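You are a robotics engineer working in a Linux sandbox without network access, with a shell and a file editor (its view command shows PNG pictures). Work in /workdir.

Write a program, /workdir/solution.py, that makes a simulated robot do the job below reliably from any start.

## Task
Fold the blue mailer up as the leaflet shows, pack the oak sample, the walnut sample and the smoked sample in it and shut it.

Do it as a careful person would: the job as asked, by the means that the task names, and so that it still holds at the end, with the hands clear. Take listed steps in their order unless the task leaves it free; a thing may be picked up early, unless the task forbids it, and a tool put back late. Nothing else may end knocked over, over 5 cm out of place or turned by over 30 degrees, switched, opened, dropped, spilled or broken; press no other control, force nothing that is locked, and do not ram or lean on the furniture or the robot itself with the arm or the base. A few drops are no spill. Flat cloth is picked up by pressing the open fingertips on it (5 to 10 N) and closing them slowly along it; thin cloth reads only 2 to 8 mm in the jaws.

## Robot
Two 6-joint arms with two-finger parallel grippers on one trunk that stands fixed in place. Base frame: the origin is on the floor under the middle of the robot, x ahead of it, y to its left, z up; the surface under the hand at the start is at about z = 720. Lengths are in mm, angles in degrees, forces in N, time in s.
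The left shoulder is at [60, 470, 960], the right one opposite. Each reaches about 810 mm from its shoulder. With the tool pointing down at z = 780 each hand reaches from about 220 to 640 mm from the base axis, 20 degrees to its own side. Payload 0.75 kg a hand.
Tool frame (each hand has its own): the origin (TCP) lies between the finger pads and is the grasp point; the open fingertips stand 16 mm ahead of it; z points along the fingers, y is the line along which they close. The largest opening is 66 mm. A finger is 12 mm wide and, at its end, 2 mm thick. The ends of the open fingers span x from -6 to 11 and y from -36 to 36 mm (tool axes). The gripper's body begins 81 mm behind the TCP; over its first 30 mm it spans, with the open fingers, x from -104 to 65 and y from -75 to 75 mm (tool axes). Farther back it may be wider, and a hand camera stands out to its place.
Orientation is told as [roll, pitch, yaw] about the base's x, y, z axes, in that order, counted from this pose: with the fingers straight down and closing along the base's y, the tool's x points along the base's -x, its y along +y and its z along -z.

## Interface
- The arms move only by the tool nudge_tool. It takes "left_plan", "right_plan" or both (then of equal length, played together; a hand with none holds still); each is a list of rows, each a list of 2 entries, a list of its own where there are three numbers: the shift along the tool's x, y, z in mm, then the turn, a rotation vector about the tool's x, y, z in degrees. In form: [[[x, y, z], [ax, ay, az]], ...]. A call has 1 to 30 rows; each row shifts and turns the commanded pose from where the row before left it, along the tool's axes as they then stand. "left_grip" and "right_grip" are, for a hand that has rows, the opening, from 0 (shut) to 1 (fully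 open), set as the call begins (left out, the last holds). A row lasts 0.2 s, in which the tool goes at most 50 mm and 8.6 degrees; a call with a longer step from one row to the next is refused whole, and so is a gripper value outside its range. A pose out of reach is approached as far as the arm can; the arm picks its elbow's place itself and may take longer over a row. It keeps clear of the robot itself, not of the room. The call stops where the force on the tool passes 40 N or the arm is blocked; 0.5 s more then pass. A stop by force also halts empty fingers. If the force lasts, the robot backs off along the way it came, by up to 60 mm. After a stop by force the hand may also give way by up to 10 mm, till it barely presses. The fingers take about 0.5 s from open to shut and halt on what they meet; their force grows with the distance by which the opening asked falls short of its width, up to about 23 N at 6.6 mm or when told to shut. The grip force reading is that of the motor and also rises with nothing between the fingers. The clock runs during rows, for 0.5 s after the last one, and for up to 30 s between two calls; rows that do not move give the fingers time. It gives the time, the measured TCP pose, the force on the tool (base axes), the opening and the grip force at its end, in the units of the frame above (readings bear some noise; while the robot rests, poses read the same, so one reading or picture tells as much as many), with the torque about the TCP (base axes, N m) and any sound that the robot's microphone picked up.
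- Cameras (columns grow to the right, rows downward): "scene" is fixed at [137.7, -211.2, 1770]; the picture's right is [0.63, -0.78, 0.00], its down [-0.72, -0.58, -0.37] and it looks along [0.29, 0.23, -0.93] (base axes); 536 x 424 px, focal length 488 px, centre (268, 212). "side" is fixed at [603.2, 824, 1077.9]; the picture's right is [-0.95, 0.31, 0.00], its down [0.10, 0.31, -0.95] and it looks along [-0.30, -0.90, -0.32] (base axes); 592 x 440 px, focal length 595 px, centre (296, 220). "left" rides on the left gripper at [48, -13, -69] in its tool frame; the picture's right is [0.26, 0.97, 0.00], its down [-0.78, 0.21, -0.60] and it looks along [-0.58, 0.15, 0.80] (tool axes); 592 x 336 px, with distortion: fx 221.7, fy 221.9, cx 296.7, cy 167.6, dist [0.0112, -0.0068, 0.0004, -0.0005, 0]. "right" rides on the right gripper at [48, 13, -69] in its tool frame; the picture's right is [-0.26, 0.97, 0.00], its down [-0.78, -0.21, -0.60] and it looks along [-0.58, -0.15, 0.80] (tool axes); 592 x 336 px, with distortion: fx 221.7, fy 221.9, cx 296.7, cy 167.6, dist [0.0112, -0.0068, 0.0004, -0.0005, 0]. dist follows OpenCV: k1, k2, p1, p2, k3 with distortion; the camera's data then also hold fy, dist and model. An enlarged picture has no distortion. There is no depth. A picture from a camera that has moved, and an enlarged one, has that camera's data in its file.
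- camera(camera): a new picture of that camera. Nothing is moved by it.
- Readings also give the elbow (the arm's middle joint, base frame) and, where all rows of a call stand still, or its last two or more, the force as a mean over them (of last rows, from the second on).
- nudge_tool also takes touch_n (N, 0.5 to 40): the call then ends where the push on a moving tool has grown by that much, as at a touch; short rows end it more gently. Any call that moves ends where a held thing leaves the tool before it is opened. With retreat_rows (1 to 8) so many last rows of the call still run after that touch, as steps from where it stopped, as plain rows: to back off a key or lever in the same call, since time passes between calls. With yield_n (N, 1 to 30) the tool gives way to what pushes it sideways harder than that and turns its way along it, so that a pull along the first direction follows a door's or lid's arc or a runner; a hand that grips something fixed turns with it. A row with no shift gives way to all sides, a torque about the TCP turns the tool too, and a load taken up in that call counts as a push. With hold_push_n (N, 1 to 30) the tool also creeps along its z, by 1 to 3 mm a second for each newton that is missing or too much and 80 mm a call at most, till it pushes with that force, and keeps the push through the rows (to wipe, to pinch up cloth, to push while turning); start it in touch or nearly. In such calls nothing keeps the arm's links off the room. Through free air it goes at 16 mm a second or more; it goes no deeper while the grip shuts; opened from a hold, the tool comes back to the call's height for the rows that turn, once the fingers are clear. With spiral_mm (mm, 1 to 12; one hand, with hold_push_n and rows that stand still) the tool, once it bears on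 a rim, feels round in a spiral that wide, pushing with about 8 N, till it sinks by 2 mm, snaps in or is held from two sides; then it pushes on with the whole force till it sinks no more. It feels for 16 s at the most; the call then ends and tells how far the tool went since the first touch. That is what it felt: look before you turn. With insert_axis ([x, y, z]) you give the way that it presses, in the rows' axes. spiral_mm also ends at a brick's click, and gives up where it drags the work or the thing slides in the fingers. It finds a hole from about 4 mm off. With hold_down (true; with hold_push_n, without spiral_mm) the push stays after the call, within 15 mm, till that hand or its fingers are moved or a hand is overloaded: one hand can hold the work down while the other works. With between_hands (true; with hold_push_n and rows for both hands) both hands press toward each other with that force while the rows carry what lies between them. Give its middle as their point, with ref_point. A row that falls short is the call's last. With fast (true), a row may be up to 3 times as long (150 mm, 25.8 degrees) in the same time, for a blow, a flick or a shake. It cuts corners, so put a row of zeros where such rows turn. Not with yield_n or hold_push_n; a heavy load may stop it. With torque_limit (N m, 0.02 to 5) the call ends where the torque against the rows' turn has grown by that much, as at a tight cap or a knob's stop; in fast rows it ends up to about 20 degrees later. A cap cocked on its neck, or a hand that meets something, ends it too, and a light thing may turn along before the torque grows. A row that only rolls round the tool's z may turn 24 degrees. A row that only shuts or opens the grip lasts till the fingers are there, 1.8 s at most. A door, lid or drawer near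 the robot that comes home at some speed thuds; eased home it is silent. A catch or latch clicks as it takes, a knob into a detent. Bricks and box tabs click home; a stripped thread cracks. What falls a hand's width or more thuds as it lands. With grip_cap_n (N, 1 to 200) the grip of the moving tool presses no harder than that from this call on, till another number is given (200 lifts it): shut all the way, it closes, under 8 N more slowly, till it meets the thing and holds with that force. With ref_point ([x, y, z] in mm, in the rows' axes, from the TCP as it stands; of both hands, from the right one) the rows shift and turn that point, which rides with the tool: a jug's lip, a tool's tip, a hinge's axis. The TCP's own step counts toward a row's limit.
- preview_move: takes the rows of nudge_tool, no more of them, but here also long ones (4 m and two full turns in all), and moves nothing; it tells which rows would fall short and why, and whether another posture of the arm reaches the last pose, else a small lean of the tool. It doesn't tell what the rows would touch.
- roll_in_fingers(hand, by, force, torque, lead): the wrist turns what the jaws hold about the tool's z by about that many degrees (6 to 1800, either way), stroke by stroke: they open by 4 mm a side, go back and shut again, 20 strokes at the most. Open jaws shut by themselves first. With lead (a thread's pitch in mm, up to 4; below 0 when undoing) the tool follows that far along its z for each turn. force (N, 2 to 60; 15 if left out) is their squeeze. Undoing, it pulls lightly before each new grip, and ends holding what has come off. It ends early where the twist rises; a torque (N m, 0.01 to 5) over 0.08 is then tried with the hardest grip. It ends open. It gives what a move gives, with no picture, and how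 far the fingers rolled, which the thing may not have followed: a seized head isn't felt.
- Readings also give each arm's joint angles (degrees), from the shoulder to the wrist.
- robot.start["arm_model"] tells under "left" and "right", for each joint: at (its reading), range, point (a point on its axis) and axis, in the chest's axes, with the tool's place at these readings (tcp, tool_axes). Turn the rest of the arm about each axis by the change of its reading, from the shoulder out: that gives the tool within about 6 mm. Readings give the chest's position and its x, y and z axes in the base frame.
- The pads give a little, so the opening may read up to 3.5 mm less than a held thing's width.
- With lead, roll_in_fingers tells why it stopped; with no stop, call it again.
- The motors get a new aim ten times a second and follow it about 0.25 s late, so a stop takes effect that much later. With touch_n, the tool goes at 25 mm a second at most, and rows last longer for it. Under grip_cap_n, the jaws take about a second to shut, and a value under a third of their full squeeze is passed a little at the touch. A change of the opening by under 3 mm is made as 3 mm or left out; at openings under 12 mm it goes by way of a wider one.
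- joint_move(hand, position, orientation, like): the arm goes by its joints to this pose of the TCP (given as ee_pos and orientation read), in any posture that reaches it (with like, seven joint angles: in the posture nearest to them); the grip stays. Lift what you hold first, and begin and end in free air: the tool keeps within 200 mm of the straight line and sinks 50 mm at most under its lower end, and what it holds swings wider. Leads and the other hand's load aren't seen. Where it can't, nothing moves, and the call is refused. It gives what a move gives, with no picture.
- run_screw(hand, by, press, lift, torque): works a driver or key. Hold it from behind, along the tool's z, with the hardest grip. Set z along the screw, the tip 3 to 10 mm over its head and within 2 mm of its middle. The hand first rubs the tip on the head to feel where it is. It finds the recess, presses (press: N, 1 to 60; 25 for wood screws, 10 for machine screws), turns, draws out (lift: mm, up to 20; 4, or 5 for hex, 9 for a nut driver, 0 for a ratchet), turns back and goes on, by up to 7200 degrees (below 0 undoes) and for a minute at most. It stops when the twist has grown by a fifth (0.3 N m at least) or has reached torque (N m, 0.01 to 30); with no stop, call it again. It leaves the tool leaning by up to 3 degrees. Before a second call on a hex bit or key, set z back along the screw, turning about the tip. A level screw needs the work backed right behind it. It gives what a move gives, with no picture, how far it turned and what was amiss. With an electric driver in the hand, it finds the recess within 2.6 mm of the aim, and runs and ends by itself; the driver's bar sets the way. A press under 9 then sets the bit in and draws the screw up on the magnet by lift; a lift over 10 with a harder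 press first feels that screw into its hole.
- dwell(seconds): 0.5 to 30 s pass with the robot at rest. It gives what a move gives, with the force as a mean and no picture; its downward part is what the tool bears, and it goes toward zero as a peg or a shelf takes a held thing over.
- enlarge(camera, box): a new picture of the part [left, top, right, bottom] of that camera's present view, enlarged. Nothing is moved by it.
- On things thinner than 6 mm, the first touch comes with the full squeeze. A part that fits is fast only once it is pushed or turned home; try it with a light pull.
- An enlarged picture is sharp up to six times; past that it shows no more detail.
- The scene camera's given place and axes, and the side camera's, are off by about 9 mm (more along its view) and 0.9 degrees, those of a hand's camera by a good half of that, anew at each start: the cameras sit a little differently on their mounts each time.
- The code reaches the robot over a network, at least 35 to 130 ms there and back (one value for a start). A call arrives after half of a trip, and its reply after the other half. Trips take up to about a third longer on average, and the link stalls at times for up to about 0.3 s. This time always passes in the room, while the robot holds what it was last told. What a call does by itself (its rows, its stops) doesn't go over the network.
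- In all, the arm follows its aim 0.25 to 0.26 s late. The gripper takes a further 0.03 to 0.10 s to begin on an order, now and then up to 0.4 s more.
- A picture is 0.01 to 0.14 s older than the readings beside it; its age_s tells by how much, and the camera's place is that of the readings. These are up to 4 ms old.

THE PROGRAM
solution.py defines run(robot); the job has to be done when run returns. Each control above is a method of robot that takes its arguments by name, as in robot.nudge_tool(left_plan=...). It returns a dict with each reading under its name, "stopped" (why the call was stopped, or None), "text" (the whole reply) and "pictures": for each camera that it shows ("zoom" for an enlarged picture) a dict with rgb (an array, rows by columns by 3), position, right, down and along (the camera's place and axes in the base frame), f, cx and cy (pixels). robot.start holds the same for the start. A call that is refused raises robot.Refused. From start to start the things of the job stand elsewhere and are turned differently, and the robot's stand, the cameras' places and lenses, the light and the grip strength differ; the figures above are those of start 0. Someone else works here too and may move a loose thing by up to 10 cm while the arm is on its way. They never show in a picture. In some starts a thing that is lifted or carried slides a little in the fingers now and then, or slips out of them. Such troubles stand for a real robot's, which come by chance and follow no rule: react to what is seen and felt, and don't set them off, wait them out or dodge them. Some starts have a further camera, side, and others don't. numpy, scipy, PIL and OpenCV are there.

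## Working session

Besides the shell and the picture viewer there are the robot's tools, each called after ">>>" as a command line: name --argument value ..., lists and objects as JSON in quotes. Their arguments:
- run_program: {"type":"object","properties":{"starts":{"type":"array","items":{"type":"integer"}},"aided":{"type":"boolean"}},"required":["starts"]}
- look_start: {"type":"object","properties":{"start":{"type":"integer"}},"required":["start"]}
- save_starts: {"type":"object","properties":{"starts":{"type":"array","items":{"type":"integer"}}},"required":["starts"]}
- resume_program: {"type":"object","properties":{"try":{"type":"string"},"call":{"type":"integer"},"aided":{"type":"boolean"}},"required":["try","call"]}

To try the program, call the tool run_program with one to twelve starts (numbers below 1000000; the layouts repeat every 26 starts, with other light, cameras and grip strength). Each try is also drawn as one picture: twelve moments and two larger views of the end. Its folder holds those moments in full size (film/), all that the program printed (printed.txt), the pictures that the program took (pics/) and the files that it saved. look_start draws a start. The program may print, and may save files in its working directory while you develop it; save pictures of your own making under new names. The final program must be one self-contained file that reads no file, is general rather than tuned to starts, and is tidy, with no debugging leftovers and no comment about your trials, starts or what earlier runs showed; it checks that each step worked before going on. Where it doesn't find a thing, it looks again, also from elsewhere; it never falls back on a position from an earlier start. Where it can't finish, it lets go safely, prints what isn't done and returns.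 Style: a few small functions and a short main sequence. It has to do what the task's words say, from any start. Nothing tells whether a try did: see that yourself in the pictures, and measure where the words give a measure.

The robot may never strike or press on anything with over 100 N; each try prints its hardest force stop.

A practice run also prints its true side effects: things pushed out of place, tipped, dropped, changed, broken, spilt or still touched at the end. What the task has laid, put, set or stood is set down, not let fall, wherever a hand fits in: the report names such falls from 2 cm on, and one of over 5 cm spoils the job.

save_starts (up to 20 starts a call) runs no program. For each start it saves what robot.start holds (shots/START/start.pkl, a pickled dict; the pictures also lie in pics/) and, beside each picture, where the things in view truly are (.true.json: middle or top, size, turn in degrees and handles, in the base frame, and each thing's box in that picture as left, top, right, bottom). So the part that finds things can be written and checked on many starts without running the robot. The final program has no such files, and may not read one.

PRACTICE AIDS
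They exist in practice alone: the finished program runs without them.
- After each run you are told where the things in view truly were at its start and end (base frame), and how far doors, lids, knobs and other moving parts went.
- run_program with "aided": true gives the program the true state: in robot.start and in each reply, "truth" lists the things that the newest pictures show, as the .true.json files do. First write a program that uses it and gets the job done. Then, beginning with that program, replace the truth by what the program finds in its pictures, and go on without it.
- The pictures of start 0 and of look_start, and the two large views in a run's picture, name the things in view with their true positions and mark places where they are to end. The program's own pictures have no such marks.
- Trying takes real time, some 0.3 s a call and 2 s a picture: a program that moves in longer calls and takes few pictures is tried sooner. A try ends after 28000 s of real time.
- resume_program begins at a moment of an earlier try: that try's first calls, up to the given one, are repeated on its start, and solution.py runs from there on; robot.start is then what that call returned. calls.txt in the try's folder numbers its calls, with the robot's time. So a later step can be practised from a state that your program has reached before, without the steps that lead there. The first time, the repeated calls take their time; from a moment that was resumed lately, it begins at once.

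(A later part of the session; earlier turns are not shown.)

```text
truly, parts that move: blue mailer right back ear turns from 90 (shut) to 0 (open) degrees: 0 at the start, -34 to 148.4 on the way, 89.5 at the end; blue mailer back wall turns from 90 (shut) to 0 (open) degrees: -0 at the start, -0 to 149.8 on the way, 91.1 at the end; blue mailer right outer wall turns from 90 (shut) to 0 (open) degrees: -0 at the start, -0 to 90.4 on the way, 89.6 at the end; blue mailer right lid wing turns from 90 (shut) to 0 (open) degrees: 0 at the start, -14.7 to 151.3 on the way, 89 at the end; blue mailer right wall top turns from 90 (shut) to 0 (open) degrees: -0 at the start, -0.2 to 98.2 on the way, 81.6 at the end; blue mailer lid turns from 90 (shut) to 0 (open) degrees: -0 at the start, -4.1 to 91.5 on the way, 91.4 at the end; blue mailer right inner wall turns from 90 (shut) to 0 (open) degrees: -0 at the start, -0 to 108.9 on the way, 97.9 at the end; blue mailer right front ear turns from 90 (shut) to 0 (open) degrees: -0 at the start, -28.2 to 161.9 on the way, 89.4 at the end
set aside: the sample is no longer where it was
The mailer is folded, packed and shut.

start 43: the program ran to its end; ended at 1746 s after 808 calls; force stops 0; side effects: none; picture: runs/057_start43/film.png
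truly, at the start (base frame, mm): blue mailer middle [378.0, -5.0, 721.0], turned -119.0 degrees; oak sample middle [351.0, 258.0, 728.0], turned 43.0 degrees; blue mailer inside top [381.0, -7.0, 723.0], turned -119.0 degrees; walnut sample middle [572.0, 186.0, 728.0], turned -174.0 degrees; smoked sample middle [508.0, -259.0, 728.0], turned 180.0 degrees; blue mailer right outer wall middle [320.0, -109.0, 721.0], turned to -0.0 degrees (shut 90.0, open 0.0); blue mailer right wall top middle [303.0, -138.0, 721.0], turned to -0.0 degrees (shut 90.0, open 0.0); blue mailer right inner wall middle [287.0, -167.0, 721.0], turned to -0.0 degrees (shut 90.0, open 0.0); blue mailer right back ear middle [396.0, -138.0, 721.0], turned to 0.0 degrees (shut 90.0, open 0.0); blue mailer right front ear middle [255.0, -59.0, 721.0], turned to -0.0 degrees (shut 90.0, open 0.0); blue mailer right lid wing middle [471.0, -171.0, 721.0], turned to 0.0 degrees (shut 90.0, open 0.0); blue mailer back wall middle [450.0, -45.0, 721.0], turned to -0.0 degrees (shut 90.0, open 0.0); blue mailer left inner wall middle [469.0, 157.0, 721.0], turned to -0.0 degrees (shut 90.0, open 0.0); blue mailer left front ear middle [360.0, 128.0, 721.0], turned to -0.0 degrees (shut 90.0, open 0.0); blue mailer left wall top middle [453.0, 129.0, 721.0], turned to -0.0 degrees (shut 90.0, open 0.0); blue mailer front wall middle [307.0, 35.0, 721.0], turned to 0.0 degrees (shut 90.0, open 0.0)
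truly, at the end (base frame, mm): blue mailer middle [384.0, 6.0, 721.0], turned -85.0 degrees; oak sample middle [383.0, 36.0, 731.0], turned 4.0 degrees; blue mailer inside top [388.0, 6.0, 723.0], turned -85.0 degrees; walnut sample middle [387.0, -20.0, 731.0], turned -175.0 degrees; smoked sample middle [388.0, 7.0, 747.0], turned -177.0 degrees; blue mailer right lid wing middle [387.0, -68.0, 794.0], turned to 97.2 degrees (shut 90.0, open 0.0); blue mailer left wall top middle [376.0, 91.0, 782.0], turned to 94.5 degrees (shut 90.0, open 0.0); blue mailer right wall top middle [391.0, -79.0, 783.0], turned to 81.4 degrees (shut 90.0, open 0.0); blue mailer left lid wing middle [374.0, 82.0, 793.0], turned to 90.6 degrees (shut 90.0, open 0.0); blue mailer tuck flap middle [328.0, 1.0, 833.0], turned to 51.5 degrees (shut 90.0, open 0.0); blue mailer right front ear middle [363.0, -82.0, 750.0], turned to 89.5 degrees (shut 90.0, open 0.0); blue mailer left outer wall middle [376.0, 94.0, 752.0], turned to 89.6 degrees (shut 90.0, open 0.0); blue mailer left front ear middle [348.0, 88.0, 750.0], turned to 89.5 degrees (shut 90.0, open 0.0); blue mailer left inner wall middle [377.0, 87.0, 752.0], turned to 84.8 degrees (shut 90.0, open 0.0); blue mailer left back ear middle [405.0, 93.0, 750.0], turned to 89.5 degrees (shut 90.0, open 0.0); blue mailer right outer wall middle [392.0, -82.0, 752.0], turned to 89.6 degrees (shut 90.0, open 0.0)
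truly, parts that move: blue mailer right outer wall turns from 90 (shut) to 0 (open) degrees: -0 at the start, -0 to 90.4 on the way, 89.6 at the end; blue mailer right wall top turns from 90 (shut) to 0 (open) degrees: -0 at the start, -0.2 to 98.5 on the way, 81.4 at the end; blue mailer right inner wall turns from 90 (shut) to 0 (open) degrees: -0 at the start, -0 to 109.4 on the way, 98.1 at the end; blue mailer right back ear turns from 90 (shut) to 0 (open) degrees: 0 at the start, -30.1 to 149 on the way, 89.4 at the end; blue mailer right front ear turns from 90 (shut) to 0 (open) degrees: -0 at the start, -27.8 to 142.9 on the way, 89.5 at the end; blue mailer right lid wing turns from 90 (shut) to 0 (open) degrees: 0 at the start, -13.3 to 162.7 on the way, 97.2 at the end; blue mailer back wall turns from 90 (shut) to 0 (open) degrees: -0 at the start, -0 to 148.9 on the way, 90.9 at the end; blue mailer left inner wall turns from 90 (shut) to 0 (open) degrees: -0 at the start, -0 to 109.6 on the way, 84.8 at the end
set aside: the sample is not in the fingers
The mailer is folded, packed and shut.

start 44: the program ran to its end; ended at 1648 s after 776 calls; force stops 0; side effects: none; picture: runs/057_start44/film.png
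truly, at the start (base frame, mm): blue mailer middle [254.0, 89.0, 721.0], turned -70.0 degrees; oak sample middle [411.0, 356.0, 728.0], turned -113.0 degrees; blue mailer inside top [258.0, 90.0, 723.0], turned -70.0 degrees; walnut sample middle [551.0, 177.0, 728.0], turned -48.0 degrees; smoked sample middle [455.0, -254.0, 728.0], turned -71.0 degrees; blue mailer left lid wing middle [374.0, 237.0, 721.0], turned to 0.0 degrees (shut 90.0, open 0.0); blue mailer right inner wall middle [317.0, -87.0, 721.0], turned to -0.0 degrees (shut 90.0, open 0.0); blue mailer right wall top middle [306.0, -55.0, 721.0], turned to -0.0 degrees (shut 90.0, open 0.0); blue mailer left back ear middle [294.0, 217.0, 721.0], turned to 0.0 degrees (shut 90.0, open 0.0); blue mailer right outer wall middle [294.0, -24.0, 721.0], turned to -0.0 degrees (shut 90.0, open 0.0); blue mailer tuck flap middle [479.0, 169.0, 721.0], turned to -0.0 degrees (shut 90.0, open 0.0); blue mailer lid middle [407.0, 143.0, 721.0], turned to -0.0 degrees (shut 90.0, open 0.0); blue mailer right back ear middle [366.0, 14.0, 721.0], turned to 0.0 degrees (shut 90.0, open 0.0); blue mailer right front ear middle [214.0, -40.0, 721.0], turned to -0.0 degrees (shut 90.0, open 0.0); blue mailer back wall middle [332.0, 116.0, 721.0], turned to -0.0 degrees (shut 90.0, open 0.0); blue mailer right lid wing middle [441.0, 50.0, 721.0], turned to 0.0 degrees (shut 90.0, open 0.0)
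truly, at the end (base frame, mm): blue mailer middle [357.0, 73.0, 721.0], turned -134.0 degrees; oak sample middle [359.0, 82.0, 731.0], turned 136.0 degrees; blue mailer inside top [360.0, 70.0, 723.0], turned -134.0 degrees; walnut sample middle [322.0, 43.0, 731.0], turned -43.0 degrees; smoked sample middle [337.0, 59.0, 747.0], turned -46.0 degrees; blue mailer left wall top middle [417.0, 134.0, 782.0], turned to 94.5 degrees (shut 90.0, open 0.0); blue mailer left front ear middle [396.0, 154.0, 751.0], turned to 89.4 degrees (shut 90.0, open 0.0); blue mailer left lid wing middle [411.0, 126.0, 758.0], turned to 91.6 degrees (shut 90.0, open 0.0); blue mailer left outer wall middle [419.0, 136.0, 752.0], turned to 89.6 degrees (shut 90.0, open 0.0); blue mailer left inner wall middle [414.0, 131.0, 752.0], turned to 84.8 degrees (shut 90.0, open 0.0); blue mailer front wall middle [320.0, 109.0, 752.0], turned to 89.3 degrees (shut 90.0, open 0.0); blue mailer tuck flap middle [322.0, 107.0, 751.0], turned to 88.3 degrees (shut 90.0, open 0.0); blue mailer lid middle [357.0, 72.0, 780.0], turned to 91.3 degrees (shut 90.0, open 0.0); blue mailer left back ear middle [437.0, 114.0, 750.0], turned to 89.5 degrees (shut 90.0, open 0.0); blue mailer right wall top middle [297.0, 12.0, 783.0], turned to 81.8 degrees (shut 90.0, open 0.0); blue mailer right back ear middle [318.0, -8.0, 750.0], turned to 89.5 degrees (shut 90.0, open 0.0)
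truly, parts that move: blue mailer left lid wing turns from 90 (shut) to 0 (open) degrees: 0 at the start, 0 to 156.8 on the way, 91.6 at the end; blue mailer right inner wall turns from 90 (shut) to 0 (open) degrees: -0 at the start, -0 to 109.2 on the way, 97.8 at the end; blue mailer right wall top turns from 90 (shut) to 0 (open) degrees: -0 at the start, -0.1 to 98.3 on the way, 81.8 at the end; blue mailer left back ear turns from 90 (shut) to 0 (open) degrees: 0 at the start, -31 to 155.9 on the way, 89.5 at the end; blue mailer right outer wall turns from 90 (shut) to 0 (open) degrees: -0 at the start, -0 to 90.4 on the way, 89.6 at the end; blue mailer tuck flap turns from 90 (shut) to 0 (open) degrees: -0 at the start, -0 to 125.8 on the way, 88.3 at the end; blue mailer lid turns from 90 (shut) to 0 (open) degrees: -0 at the start, -3.9 to 91.5 on the way, 91.3 at the end; blue mailer right back ear turns from 90 (shut) to 0 (open) degrees: 0 at the start, -31 to 145 on the way, 89.5 at the end
The mailer is folded, packed and shut.

start 45: the program ran to its end; ended at 1557 s after 722 calls; force stops 0; side effects: none; picture: runs/057_start45/film.png
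truly, at the start (base frame, mm): blue mailer middle [353.0, -101.0, 721.0], turned -71.0 degrees; oak sample middle [386.0, 350.0, 728.0], turned -41.0 degrees; blue mailer inside top [356.0, -100.0, 723.0], turned -71.0 degrees; walnut sample middle [463.0, 143.0, 728.0], turned 143.0 degrees; smoked sample middle [610.0, -227.0, 728.0], turned -12.0 degrees; blue mailer right outer wall middle [391.0, -214.0, 721.0], turned to -0.0 degrees (shut 90.0, open 0.0); blue mailer right back ear middle [463.0, -178.0, 721.0], turned to 0.0 degrees (shut 90.0, open 0.0); blue mailer right wall top middle [401.0, -246.0, 721.0], turned to -0.0 degrees (shut 90.0, open 0.0); blue mailer back wall middle [431.0, -75.0, 721.0], turned to -0.0 degrees (shut 90.0, open 0.0); blue mailer right front ear middle [311.0, -229.0, 721.0], turned to -0.0 degrees (shut 90.0, open 0.0); blue mailer front wall middle [275.0, -127.0, 721.0], turned to 0.0 degrees (shut 90.0, open 0.0); blue mailer right inner wall middle [412.0, -277.0, 721.0], turned to -0.0 degrees (shut 90.0, open 0.0); blue mailer right lid wing middle [538.0, -144.0, 721.0], turned to 0.0 degrees (shut 90.0, open 0.0); blue mailer left inner wall middle [293.0, 75.0, 721.0], turned to -0.0 degrees (shut 90.0, open 0.0); blue mailer lid middle [507.0, -50.0, 721.0], turned to -0.0 degrees (shut 90.0, open 0.0); blue mailer left back ear middle [395.0, 26.0, 721.0], turned to 0.0 degrees (shut 90.0, open 0.0)
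truly, at the end (base frame, mm): blue mailer middle [385.0, 4.0, 721.0], turned -85.0 degrees; oak sample middle [385.0, 29.0, 731.0], turned -176.0 degrees; blue mailer inside top [389.0, 4.0, 723.0], turned -85.0 degrees; walnut sample middle [390.0, -24.0, 731.0], turned -176.0 degrees; smoked sample middle [385.0, 3.0, 747.0], turned 5.0 degrees; blue mailer left wall top middle [378.0, 89.0, 782.0], turned to 94.9 degrees (shut 90.0, open 0.0); blue mailer left outer wall middle [378.0, 92.0, 752.0], turned to 89.6 degrees (shut 90.0, open 0.0); blue mailer right wall top middle [392.0, -81.0, 783.0], turned to 81.6 degrees (shut 90.0, open 0.0); blue mailer left front ear middle [349.0, 86.0, 751.0], turned to 89.4 degrees (shut 90.0, open 0.0); blue mailer left lid wing middle [380.0, 80.0, 758.0], turned to 90.5 degrees (shut 90.0, open 0.0); blue mailer left inner wall middle [378.0, 85.0, 752.0], turned to 84.4 degrees (shut 90.0, open 0.0); blue mailer left back ear middle [406.0, 91.0, 750.0], turned to 89.5 degrees (shut 90.0, open 0.0); blue mailer right front ear middle [363.0, -83.0, 751.0], turned to 89.4 degrees (shut 90.0, open 0.0); blue mailer right outer wall middle [392.0, -85.0, 752.0], turned to 89.6 degrees (shut 90.0, open 0.0); blue mailer right inner wall middle [391.0, -77.0, 754.0], turned to 97.7 degrees (shut 90.0, open 0.0); blue mailer right lid wing middle [392.0, -73.0, 758.0], turned to 89.3 degrees (shut 90.0, open 0.0)
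truly, parts that move: blue mailer right outer wall turns from 90 (shut) to 0 (open) degrees: -0 at the start, -0 to 90.4 on the way, 89.6 at the end; blue mailer right back ear turns from 90 (shut) to 0 (open) degrees: 0 at the start, -31.6 to 152.9 on the way, 89.4 at the end; blue mailer right wall top turns from 90 (shut) to 0 (open) degrees: -0 at the start, -0.2 to 98.2 on the way, 81.6 at the end; blue mailer back wall turns from 90 (shut) to 0 (open) degrees: -0 at the start, -0 to 149.2 on the way, 91.1 at the end; blue mailer right front ear turns from 90 (shut) to 0 (open) degrees: -0 at the start, -24.5 to 145 on the way, 89.4 at the end; blue mailer front wall turns from 90 (shut) to 0 (open) degrees: 0 at the start, 0 to 147.1 on the way, 89.3 at the end; blue mailer right inner wall turns from 90 (shut) to 0 (open) degrees: -0 at the start, -0 to 109.1 on the way, 97.7 at the end; blue mailer right lid wing turns from 90 (shut) to 0 (open) degrees: 0 at the start, -14.3 to 153.1 on the way, 89.3 at the end
The mailer is folded, packed and shut.

start 46: the program ran to its end; ended at 42 s after 17 calls; force stops 0; side effects: none; picture: runs/057_start46/film.png
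truly, at the start (base frame, mm): blue mailer middle [312.0, -78.0, 721.0], turned -59.0 degrees; oak sample middle [429.0, 236.0, 728.0], turned 4.0 degrees; blue mailer inside top [316.0, -76.0, 723.0], turned -59.0 degrees; walnut sample middle [538.0, 156.0, 728.0], turned -46.0 degrees; smoked sample middle [535.0, -270.0, 728.0], turned -98.0 degrees; blue mailer right inner wall middle [408.0, -238.0, 721.0], turned to -0.0 degrees (shut 90.0, open 0.0); blue mailer right wall top middle [391.0, -210.0, 721.0], turned to -0.0 degrees (shut 90.0, open 0.0); blue mailer right outer wall middle [373.0, -181.0, 721.0], turned to -0.0 degrees (shut 90.0, open 0.0); blue mailer right front ear middle [298.0, -212.0, 721.0], turned to -0.0 degrees (shut 90.0, open 0.0); blue mailer right back ear middle [437.0, -130.0, 721.0], turned to 0.0 degrees (shut 90.0, open 0.0); blue mailer left back ear middle [327.0, 55.0, 721.0], turned to 0.0 degrees (shut 90.0, open 0.0); blue mailer left lid wing middle [401.0, 90.0, 721.0], turned to 0.0 degrees (shut 90.0, open 0.0); blue mailer right lid wing middle [503.0, -81.0, 721.0], turned to 0.0 degrees (shut 90.0, open 0.0); blue mailer front wall middle [242.0, -120.0, 721.0], turned to 0.0 degrees (shut 90.0, open 0.0); blue mailer back wall middle [383.0, -36.0, 721.0], turned to -0.0 degrees (shut 90.0, open 0.0); blue mailer left inner wall middle [217.0, 81.0, 721.0], turned to -0.0 degrees (shut 90.0, open 0.0)
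truly, at the end (base frame, mm): blue mailer middle [312.0, -78.0, 721.0], turned -59.0 degrees; oak sample middle [429.0, 236.0, 728.0], turned 4.0 degrees; blue mailer inside top [316.0, -76.0, 723.0], turned -59.0 degrees; walnut sample middle [538.0, 156.0, 728.0], turned -46.0 degrees; smoked sample middle [535.0, -270.0, 728.0], turned -98.0 degrees; blue mailer right inner wall middle [408.0, -238.0, 721.0], turned to -0.0 degrees (shut 90.0, open 0.0); blue mailer right wall top middle [391.0, -210.0, 721.0], turned to -0.0 degrees (shut 90.0, open 0.0); blue mailer right front ear middle [298.0, -212.0, 721.0], turned to -0.0 degrees (shut 90.0, open 0.0); blue mailer right outer wall middle [373.0, -181.0, 721.0], turned to -0.0 degrees (shut 90.0, open 0.0); blue mailer right back ear middle [437.0, -130.0, 721.0], turned to 0.0 degrees (shut 90.0, open 0.0); steel collar middle [373.0, 420.0, 725.0], turned 180.0 degrees; brass wing nut middle [298.0, 418.0, 730.0], turned -20.0 degrees; blue mailer left lid wing middle [401.0, 90.0, 721.0], turned to 0.0 degrees (shut 90.0, open 0.0); blue mailer front wall middle [242.0, -120.0, 721.0], turned to 0.0 degrees (shut 90.0, open 0.0); blue mailer left back ear middle [327.0, 55.0, 721.0], turned to 0.0 degrees (shut 90.0, open 0.0); six-sided core middle [458.0, 485.0, 798.0], turned -90.0 degrees
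truly, parts that move: blue mailer right inner wall turns from 90 (shut) to 0 (open) degrees: -0 at the start, -0 to -0 on the way, -0 at the end; blue mailer right wall top turns from 90 (shut) to 0 (open) degrees: -0 at the start, -0 to -0 on the way, -0 at the end; blue mailer right outer wall turns from 90 (shut) to 0 (open) degrees: -0 at the start, -0 to -0 on the way, -0 at the end; blue mailer right front ear turns from 90 (shut) to 0 (open) degrees: -0 at the start, -0 to -0 on the way, -0 at the end; blue mailer right back ear turns from 90 (shut) to 0 (open) degrees: 0 at the start, 0 to 0 on the way, 0 at the end; blue mailer left back ear turns from 90 (shut) to 0 (open) degrees: 0 at the start, 0 to 0 on the way, 0 at the end; blue mailer left lid wing turns from 90 (shut) to 0 (open) degrees: 0 at the start, 0 to 0 on the way, 0 at the end; blue mailer right lid wing turns from 90 (shut) to 0 (open) degrees: 0 at the start, 0 to 0 on the way, 0 at the end
Stopped, because the blank is not in sight. Not done: finding the blank; making room; raising the back wall; raising the front wall; creasing them; folding the ears in; making the side walls; packing the oak sample; packing the walnut sample; packing the smoked sample; bending the tuck flap and the wings; shutting the lid

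start 47: the program ran to its end; ended at 1702 s after 839 calls; force stops 1, the hardest at 40 N; side effects: none; picture: runs/057_start47/film.png
truly, at the start (base frame, mm): blue mailer middle [361.0, 28.0, 721.0], turned -122.0 degrees; oak sample middle [361.0, 284.0, 728.0], turned -100.0 degrees; blue mailer inside top [365.0, 26.0, 723.0], turned -122.0 degrees; walnut sample middle [520.0, 269.0, 728.0], turned -131.0 degrees; smoked sample middle [474.0, -260.0, 728.0], turned 156.0 degrees; blue mailer left front ear middle [349.0, 162.0, 721.0], turned to -0.0 degrees (shut 90.0, open 0.0); blue mailer right back ear middle [374.0, -105.0, 721.0], turned to 0.0 degrees (shut 90.0, open 0.0); blue mailer right outer wall middle [299.0, -73.0, 721.0], turned to -0.0 degrees (shut 90.0, open 0.0); blue mailer right wall top middle [281.0, -102.0, 721.0], turned to -0.0 degrees (shut 90.0, open 0.0); blue mailer left wall top middle [441.0, 159.0, 721.0], turned to -0.0 degrees (shut 90.0, open 0.0); blue mailer left inner wall middle [459.0, 187.0, 721.0], turned to -0.0 degrees (shut 90.0, open 0.0); blue mailer left outer wall middle [424.0, 130.0, 721.0], turned to -0.0 degrees (shut 90.0, open 0.0); blue mailer back wall middle [431.0, -15.0, 721.0], turned to -0.0 degrees (shut 90.0, open 0.0); blue mailer right inner wall middle [264.0, -130.0, 721.0], turned to -0.0 degrees (shut 90.0, open 0.0); blue mailer right lid wing middle [448.0, -141.0, 721.0], turned to 0.0 degrees (shut 90.0, open 0.0); blue mailer right front ear middle [236.0, -21.0, 721.0], turned to -0.0 degrees (shut 90.0, open 0.0)
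truly, at the end (base frame, mm): blue mailer middle [378.0, -4.0, 721.0], turned -88.0 degrees; oak sample middle [375.0, 25.0, 731.0], turned 180.0 degrees; blue mailer inside top [382.0, -4.0, 723.0], turned -88.0 degrees; walnut sample middle [379.0, -28.0, 731.0], turned 2.0 degrees; smoked sample middle [382.0, -4.0, 747.0], turned 179.0 degrees; blue mailer right wall top middle [380.0, -89.0, 783.0], turned to 81.1 degrees (shut 90.0, open 0.0); blue mailer left wall top middle [376.0, 81.0, 783.0], turned to 82.3 degrees (shut 90.0, open 0.0); blue mailer right outer wall middle [380.0, -92.0, 752.0], turned to 89.6 degrees (shut 90.0, open 0.0); blue mailer left outer wall middle [376.0, 85.0, 752.0], turned to 89.6 degrees (shut 90.0, open 0.0); blue mailer right front ear middle [351.0, -90.0, 751.0], turned to 89.4 degrees (shut 90.0, open 0.0); blue mailer right inner wall middle [380.0, -85.0, 754.0], turned to 98.2 degrees (shut 90.0, open 0.0); blue mailer left front ear middle [346.0, 81.0, 751.0], turned to 89.4 degrees (shut 90.0, open 0.0); blue mailer right lid wing middle [381.0, -81.0, 758.0], turned to 89.0 degrees (shut 90.0, open 0.0); blue mailer left inner wall middle [376.0, 78.0, 754.0], turned to 97.0 degrees (shut 90.0, open 0.0); blue mailer left lid wing middle [377.0, 74.0, 758.0], turned to 89.0 degrees (shut 90.0, open 0.0); blue mailer right back ear middle [409.0, -88.0, 750.0], turned to 89.5 degrees (shut 90.0, open 0.0)
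truly, parts that move: blue mailer left front ear turns from 90 (shut) to 0 (open) degrees: -0 at the start, -28.5 to 144.8 on the way, 89.4 at the end; blue mailer right back ear turns from 90 (shut) to 0 (open) degrees: 0 at the start, -31.5 to 148.5 on the way, 89.5 at the end; blue mailer right outer wall turns from 90 (shut) to 0 (open) degrees: -0 at the start, -0 to 90.4 on the way, 89.6 at the end; blue mailer right wall top turns from 90 (shut) to 0 (open) degrees: -0 at the start, -0.2 to 98.5 on the way, 81.1 at the end; blue mailer left wall top turns from 90 (shut) to 0 (open) degrees: -0 at the start, -0.6 to 97.7 on the way, 82.3 at the end; blue mailer left inner wall turns from 90 (shut) to 0 (open) degrees: -0 at the start, -0 to 109.5 on the way, 97 at the end; blue mailer left outer wall turns from 90 (shut) to 0 (open) degrees: -0 at the start, -0.6 to 90.4 on the way, 89.6 at the end; blue mailer back wall turns from 90 (shut) to 0 (open) degrees: -0 at the start, -0 to 149.2 on the way, 91.1 at the end
lift front: stopped in row 7 (left hand): the force on the tool passed its limit at 40 N (the readings are from after the stop); the commanded pose is now the measured one
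The mailer is folded, packed and shut.

start 48: the program ran to its end; ended at 1535 s after 726 calls; force stops 0; side effects: none; picture: runs/057_start48/film.png
truly, at the start (base frame, mm): blue mailer middle [293.0, 79.0, 721.0], turned -87.0 degrees; oak sample middle [427.0, 315.0, 728.0], turned -149.0 degrees; blue mailer inside top [297.0, 79.0, 723.0], turned -87.0 degrees; walnut sample middle [591.0, 309.0, 728.0], turned -54.0 degrees; smoked sample middle [515.0, -269.0, 728.0], turned 107.0 degrees; blue mailer right wall top middle [300.0, -73.0, 721.0], turned to -0.0 degrees (shut 90.0, open 0.0); blue mailer right back ear middle [379.0, -24.0, 721.0], turned to 0.0 degrees (shut 90.0, open 0.0); blue mailer right outer wall middle [299.0, -40.0, 721.0], turned to -0.0 degrees (shut 90.0, open 0.0); blue mailer right inner wall middle [302.0, -106.0, 721.0], turned to -0.0 degrees (shut 90.0, open 0.0); blue mailer right lid wing middle [460.0, -12.0, 721.0], turned to 0.0 degrees (shut 90.0, open 0.0); blue mailer right front ear middle [218.0, -32.0, 721.0], turned to -0.0 degrees (shut 90.0, open 0.0); blue mailer back wall middle [375.0, 83.0, 721.0], turned to -0.0 degrees (shut 90.0, open 0.0); blue mailer left back ear middle [369.0, 190.0, 721.0], turned to 0.0 degrees (shut 90.0, open 0.0); blue mailer left inner wall middle [285.0, 265.0, 721.0], turned to -0.0 degrees (shut 90.0, open 0.0); blue mailer lid middle [456.0, 87.0, 721.0], turned to -0.0 degrees (shut 90.0, open 0.0); blue mailer left lid wing middle [451.0, 186.0, 721.0], turned to 0.0 degrees (shut 90.0, open 0.0)
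truly, at the end (base frame, mm): blue mailer middle [384.0, 0.0, 721.0], turned -88.0 degrees; oak sample middle [384.0, 32.0, 731.0], turned -179.0 degrees; blue mailer inside top [388.0, 0.0, 723.0], turned -88.0 degrees; walnut sample middle [388.0, -25.0, 731.0], turned 3.0 degrees; smoked sample middle [385.0, 3.0, 747.0], turned -179.0 degrees; blue mailer left wall top middle [381.0, 85.0, 782.0], turned to 94.6 degrees (shut 90.0, open 0.0); blue mailer right wall top middle [388.0, -85.0, 783.0], turned to 81.0 degrees (shut 90.0, open 0.0); blue mailer left outer wall middle [381.0, 89.0, 752.0], turned to 89.6 degrees (shut 90.0, open 0.0); blue mailer left front ear middle [352.0, 84.0, 751.0], turned to 89.4 degrees (shut 90.0, open 0.0); blue mailer left lid wing middle [383.0, 78.0, 758.0], turned to 89.1 degrees (shut 90.0, open 0.0); blue mailer left inner wall middle [381.0, 82.0, 752.0], turned to 84.7 degrees (shut 90.0, open 0.0); blue mailer right front ear middle [358.0, -86.0, 751.0], turned to 89.5 degrees (shut 90.0, open 0.0); blue mailer left back ear middle [409.0, 86.0, 750.0], turned to 89.5 degrees (shut 90.0, open 0.0); blue mailer right outer wall middle [388.0, -88.0, 752.0], turned to 89.6 degrees (shut 90.0, open 0.0); blue mailer right inner wall middle [388.0, -81.0, 754.0], turned to 98.2 degrees (shut 90.0, open 0.0); blue mailer right lid wing middle [389.0, -77.0, 758.0], turned to 89.0 degrees (shut 90.0, open 0.0)
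truly, parts that move: blue mailer right wall top turns from 90 (shut) to 0 (open) degrees: -0 at the start, -0.2 to 98.5 on the way, 81 at the end; blue mailer right back ear turns from 90 (shut) to 0 (open) degrees: 0 at the start, -27.8 to 151.4 on the way, 89.4 at the end; blue mailer right outer wall turns from 90 (shut) to 0 (open) degrees: -0 at the start, -0 to 90.4 on the way, 89.6 at the end; blue mailer right inner wall turns from 90 (shut) to 0 (open) degrees: -0 at the start, -0 to 109 on the way, 98.2 at the end; blue mailer right lid wing turns from 90 (shut) to 0 (open) degrees: 0 at the start, -17.2 to 151.5 on the way, 89 at the end; blue mailer right front ear turns from 90 (shut) to 0 (open) degrees: -0 at the start, -29.2 to 159.2 on the way, 89.5 at the end; blue mailer back wall turns from 90 (shut) to 0 (open) degrees: -0 at the start, -0 to 148.2 on the way, 91.1 at the end; blue mailer left back ear turns from 90 (shut) to 0 (open) degrees: 0 at the start, -27.8 to 152 on the way, 89.5 at the end
The mailer is folded, packed and shut.

start 49: the program ran to its end; ended at 1593 s after 781 calls; force stops 0; side effects: none; picture: runs/057_start49/film.png
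truly, at the start (base frame, mm): blue mailer middle [271.0, -57.0, 721.0], turned -98.0 degrees; oak sample middle [397.0, 197.0, 728.0], turned 79.0 degrees; blue mailer inside top [275.0, -58.0, 723.0], turned -98.0 degrees; walnut sample middle [520.0, 133.0, 728.0], turned 56.0 degrees; smoked sample middle [345.0, -311.0, 728.0], turned 122.0 degrees; blue mailer left inner wall middle [296.0, 127.0, 721.0], turned to -0.0 degrees (shut 90.0, open 0.0); blue mailer left wall top middle [292.0, 94.0, 721.0], turned to -0.0 degrees (shut 90.0, open 0.0); blue mailer left back ear middle [365.0, 38.0, 721.0], turned to 0.0 degrees (shut 90.0, open 0.0); blue mailer left outer wall middle [287.0, 60.0, 721.0], turned to -0.0 degrees (shut 90.0, open 0.0); blue mailer right back ear middle [336.0, -175.0, 721.0], turned to 0.0 degrees (shut 90.0, open 0.0); blue mailer left lid wing middle [445.0, 19.0, 721.0], turned to 0.0 degrees (shut 90.0, open 0.0); blue mailer back wall middle [352.0, -69.0, 721.0], turned to -0.0 degrees (shut 90.0, open 0.0); blue mailer right outer wall middle [255.0, -175.0, 721.0], turned to -0.0 degrees (shut 90.0, open 0.0); blue mailer right wall top middle [250.0, -209.0, 721.0], turned to -0.0 degrees (shut 90.0, open 0.0); blue mailer right lid wing middle [418.0, -178.0, 721.0], turned to 0.0 degrees (shut 90.0, open 0.0); blue mailer lid middle [432.0, -80.0, 721.0], turned to -0.0 degrees (shut 90.0, open 0.0)
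truly, at the end (base frame, mm): blue mailer middle [368.0, 1.0, 721.0], turned -90.0 degrees; oak sample middle [371.0, 29.0, 731.0], turned -1.0 degrees; blue mailer inside top [372.0, 1.0, 723.0], turned -90.0 degrees; walnut sample middle [372.0, -26.0, 731.0], turned 1.0 degrees; smoked sample middle [369.0, 4.0, 747.0], turned -179.0 degrees; blue mailer left wall top middle [369.0, 87.0, 782.0], turned to 94.4 degrees (shut 90.0, open 0.0); blue mailer right wall top middle [368.0, -84.0, 783.0], turned to 80.8 degrees (shut 90.0, open 0.0); blue mailer left outer wall middle [369.0, 90.0, 752.0], turned to 89.6 degrees (shut 90.0, open 0.0); blue mailer left front ear middle [339.0, 87.0, 751.0], turned to 89.4 degrees (shut 90.0, open 0.0); blue mailer left lid wing middle [370.0, 79.0, 758.0], turned to 89.1 degrees (shut 90.0, open 0.0); blue mailer left inner wall middle [369.0, 83.0, 752.0], turned to 84.9 degrees (shut 90.0, open 0.0); blue mailer right outer wall middle [368.0, -87.0, 752.0], turned to 89.6 degrees (shut 90.0, open 0.0); blue mailer right front ear middle [339.0, -84.0, 751.0], turned to 89.4 degrees (shut 90.0, open 0.0); blue mailer left back ear middle [397.0, 86.0, 750.0], turned to 89.5 degrees (shut 90.0, open 0.0); blue mailer right inner wall middle [368.0, -80.0, 754.0], turned to 98.4 degrees (shut 90.0, open 0.0); blue mailer right lid wing middle [369.0, -76.0, 758.0], turned to 89.0 degrees (shut 90.0, open 0.0)
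truly, parts that move: blue mailer left inner wall turns from 90 (shut) to 0 (open) degrees: -0 at the start, -0 to 109.3 on the way, 84.9 at the end; blue mailer left wall top turns from 90 (shut) to 0 (open) degrees: -0 at the start, -0.6 to 97.5 on the way, 94.4 at the end; blue mailer left back ear turns from 90 (shut) to 0 (open) degrees: 0 at the start, -35.5 to 151.3 on the way, 89.5 at the end; blue mailer left outer wall turns from 90 (shut) to 0 (open) degrees: -0 at the start, -0.7 to 90.4 on the way, 89.6 at the end; blue mailer right back ear turns from 90 (shut) to 0 (open) degrees: 0 at the start, -35.5 to 149.3 on the way, 89.4 at the end; blue mailer left lid wing turns from 90 (shut) to 0 (open) degrees: 0 at the start, 0 to 152.8 on the way, 89.1 at the end; blue mailer back wall turns from 90 (shut) to 0 (open) degrees: -0 at the start, -0 to 150.2 on the way, 91.1 at the end; blue mailer right outer wall turns from 90 (shut) to 0 (open) degrees: -0 at the start, -0 to 90.4 on the way, 89.6 at the end
The mailer is folded, packed and shut.

start 50: the program ran to its end; ended at 1650 s after 786 calls; force stops 0; side effects: none; picture: runs/057_start50/film.png
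truly, at the start (base frame, mm): blue mailer middle [324.0, 86.0, 721.0], turned -93.0 degrees; oak sample middle [454.0, 368.0, 728.0], turned -174.0 degrees; blue mailer inside top [328.0, 86.0, 723.0], turned -93.0 degrees; walnut sample middle [522.0, 270.0, 728.0], turned 99.0 degrees; smoked sample middle [393.0, -269.0, 728.0], turned -93.0 degrees; blue mailer right wall top middle [316.0, -67.0, 721.0], turned to -0.0 degrees (shut 90.0, open 0.0); blue mailer right outer wall middle [317.0, -33.0, 721.0], turned to -0.0 degrees (shut 90.0, open 0.0); blue mailer right inner wall middle [314.0, -100.0, 721.0], turned to -0.0 degrees (shut 90.0, open 0.0); blue mailer right front ear middle [238.0, -17.0, 721.0], turned to -0.0 degrees (shut 90.0, open 0.0); blue mailer right back ear middle [399.0, -26.0, 721.0], turned to 0.0 degrees (shut 90.0, open 0.0); blue mailer left inner wall middle [334.0, 271.0, 721.0], turned to -0.0 degrees (shut 90.0, open 0.0); blue mailer front wall middle [242.0, 90.0, 721.0], turned to 0.0 degrees (shut 90.0, open 0.0); blue mailer left back ear middle [410.0, 189.0, 721.0], turned to 0.0 degrees (shut 90.0, open 0.0); blue mailer left wall top middle [332.0, 238.0, 721.0], turned to -0.0 degrees (shut 90.0, open 0.0); six-sided core middle [458.0, 535.0, 798.0], turned -90.0 degrees; blue mailer left outer wall middle [330.0, 205.0, 721.0], turned to -0.0 degrees (shut 90.0, open 0.0)
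truly, at the end (base frame, mm): blue mailer middle [390.0, -5.0, 721.0], turned -91.0 degrees; oak sample middle [393.0, 20.0, 731.0], turned -3.0 degrees; blue mailer inside top [394.0, -6.0, 723.0], turned -91.0 degrees; walnut sample middle [393.0, -34.0, 731.0], turned -2.0 degrees; smoked sample middle [394.0, -3.0, 747.0], turned -2.0 degrees; blue mailer left wall top middle [391.0, 80.0, 782.0], turned to 94.2 degrees (shut 90.0, open 0.0); blue mailer right wall top middle [389.0, -91.0, 783.0], turned to 80.6 degrees (shut 90.0, open 0.0); blue mailer left outer wall middle [391.0, 83.0, 752.0], turned to 89.6 degrees (shut 90.0, open 0.0); blue mailer left front ear middle [362.0, 80.0, 751.0], turned to 89.4 degrees (shut 90.0, open 0.0); blue mailer left inner wall middle [391.0, 76.0, 752.0], turned to 85.1 degrees (shut 90.0, open 0.0); blue mailer left lid wing middle [393.0, 71.0, 758.0], turned to 92.1 degrees (shut 90.0, open 0.0); blue mailer left back ear middle [420.0, 79.0, 750.0], turned to 89.5 degrees (shut 90.0, open 0.0); blue mailer right outer wall middle [389.0, -94.0, 752.0], turned to 89.6 degrees (shut 90.0, open 0.0); blue mailer right front ear middle [360.0, -90.0, 751.0], turned to 89.5 degrees (shut 90.0, open 0.0); blue mailer right inner wall middle [389.0, -87.0, 754.0], turned to 98.7 degrees (shut 90.0, open 0.0); blue mailer right lid wing middle [390.0, -82.0, 758.0], turned to 91.4 degrees (shut 90.0, open 0.0)
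truly, parts that move: blue mailer right wall top turns from 90 (shut) to 0 (open) degrees: -0 at the start, -0.2 to 98.6 on the way, 80.6 at the end; blue mailer right outer wall turns from 90 (shut) to 0 (open) degrees: -0 at the start, -0 to 90.4 on the way, 89.6 at the end; blue mailer right inner wall turns from 90 (shut) to 0 (open) degrees: -0 at the start, -0 to 109.9 on the way, 98.7 at the end; blue mailer right front ear turns from 90 (shut) to 0 (open) degrees: -0 at the start, -29.7 to 146.5 on the way, 89.5 at the end; blue mailer right back ear turns from 90 (shut) to 0 (open) degrees: 0 at the start, -31.3 to 149.6 on the way, 89.5 at the end; blue mailer left inner wall turns from 90 (shut) to 0 (open) degrees: -0 at the start, -0 to 110.1 on the way, 85.1 at the end; blue mailer front wall turns from 90 (shut) to 0 (open) degrees: 0 at the start, 0 to 149.2 on the way, 89.3 at the end; blue mailer left back ear turns from 90 (shut) to 0 (open) degrees: 0 at the start, -31.3 to 151 on the way, 89.5 at the end
The mailer is folded, packed and shut.

start 51: the program ran to its end; ended at 1516 s after 721 calls; force stops 0; side effects: none; picture: runs/057_start51/film.png
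truly, at the start (base frame, mm): blue mailer middle [312.0, -27.0, 721.0], turned -84.0 degrees; oak sample middle [549.0, 376.0, 728.0], turned 162.0 degrees; blue mailer inside top [316.0, -27.0, 723.0], turned -84.0 degrees; walnut sample middle [514.0, 274.0, 728.0], turned 127.0 degrees; smoked sample middle [447.0, -216.0, 728.0], turned -90.0 degrees; blue mailer right outer wall middle [324.0, -146.0, 721.0], turned to -0.0 degrees (shut 90.0, open 0.0); blue mailer left inner wall middle [293.0, 157.0, 721.0], turned to -0.0 degrees (shut 90.0, open 0.0); blue mailer right back ear middle [403.0, -126.0, 721.0], turned to 0.0 degrees (shut 90.0, open 0.0); blue mailer left wall top middle [296.0, 125.0, 721.0], turned to -0.0 degrees (shut 90.0, open 0.0); blue mailer right wall top middle [327.0, -180.0, 721.0], turned to -0.0 degrees (shut 90.0, open 0.0); blue mailer left back ear middle [381.0, 88.0, 721.0], turned to 0.0 degrees (shut 90.0, open 0.0); blue mailer back wall middle [393.0, -19.0, 721.0], turned to -0.0 degrees (shut 90.0, open 0.0); blue mailer right front ear middle [242.0, -142.0, 721.0], turned to -0.0 degrees (shut 90.0, open 0.0); blue mailer left outer wall middle [300.0, 91.0, 721.0], turned to -0.0 degrees (shut 90.0, open 0.0); blue mailer right inner wall middle [330.0, -212.0, 721.0], turned to -0.0 degrees (shut 90.0, open 0.0); blue mailer front wall middle [230.0, -36.0, 721.0], turned to 0.0 degrees (shut 90.0, open 0.0)
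truly, at the end (base frame, mm): blue mailer middle [362.0, 73.0, 721.0], turned -138.0 degrees; oak sample middle [368.0, 85.0, 731.0], turned 132.0 degrees; blue mailer inside top [365.0, 70.0, 723.0], turned -138.0 degrees; walnut sample middle [331.0, 50.0, 731.0], turned 132.0 degrees; smoked sample middle [357.0, 72.0, 747.0], turned -45.0 degrees; blue mailer left wall top middle [425.0, 130.0, 782.0], turned to 94.9 degrees (shut 90.0, open 0.0); blue mailer left front ear middle [406.0, 151.0, 751.0], turned to 89.4 degrees (shut 90.0, open 0.0); blue mailer left lid wing middle [419.0, 122.0, 758.0], turned to 92.9 degrees (shut 90.0, open 0.0); blue mailer left outer wall middle [428.0, 132.0, 752.0], turned to 89.6 degrees (shut 90.0, open 0.0); blue mailer front wall middle [327.0, 112.0, 752.0], turned to 89.3 degrees (shut 90.0, open 0.0); blue mailer left inner wall middle [423.0, 127.0, 752.0], turned to 84.4 degrees (shut 90.0, open 0.0); blue mailer tuck flap middle [329.0, 109.0, 751.0], turned to 88.3 degrees (shut 90.0, open 0.0); blue mailer lid middle [362.0, 73.0, 780.0], turned to 91.3 degrees (shut 90.0, open 0.0); blue mailer left back ear middle [444.0, 108.0, 750.0], turned to 89.5 degrees (shut 90.0, open 0.0); blue mailer right wall top middle [298.0, 16.0, 783.0], turned to 80.2 degrees (shut 90.0, open 0.0); blue mailer right back ear middle [317.0, -5.0, 750.0], turned to 89.5 degrees (shut 90.0, open 0.0)
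truly, parts that move: blue mailer right outer wall turns from 90 (shut) to 0 (open) degrees: -0 at the start, -0 to 90.4 on the way, 89.6 at the end; blue mailer left inner wall turns from 90 (shut) to 0 (open) degrees: -0 at the start, -0 to 109.3 on the way, 84.4 at the end; blue mailer right back ear turns from 90 (shut) to 0 (open) degrees: 0 at the start, -32.4 to 150.7 on the way, 89.5 at the end; blue mailer left wall top turns from 90 (shut) to 0 (open) degrees: -0 at the start, -0.7 to 97.7 on the way, 94.9 at the end; blue mailer right wall top turns from 90 (shut) to 0 (open) degrees: -0 at the start, -0.2 to 98.3 on the way, 80.2 at the end; blue mailer left back ear turns from 90 (shut) to 0 (open) degrees: 0 at the start, -32.4 to 154.3 on the way, 89.5 at the end; blue mailer back wall turns from 90 (shut) to 0 (open) degrees: -0 at the start, -0 to 149.4 on the way, 91.1 at the end; blue mailer right front ear turns from 90 (shut) to 0 (open) degrees: -0 at the start, -30.3 to 156.2 on the way, 89.5 at the end
The mailer is folded, packed and shut.
```

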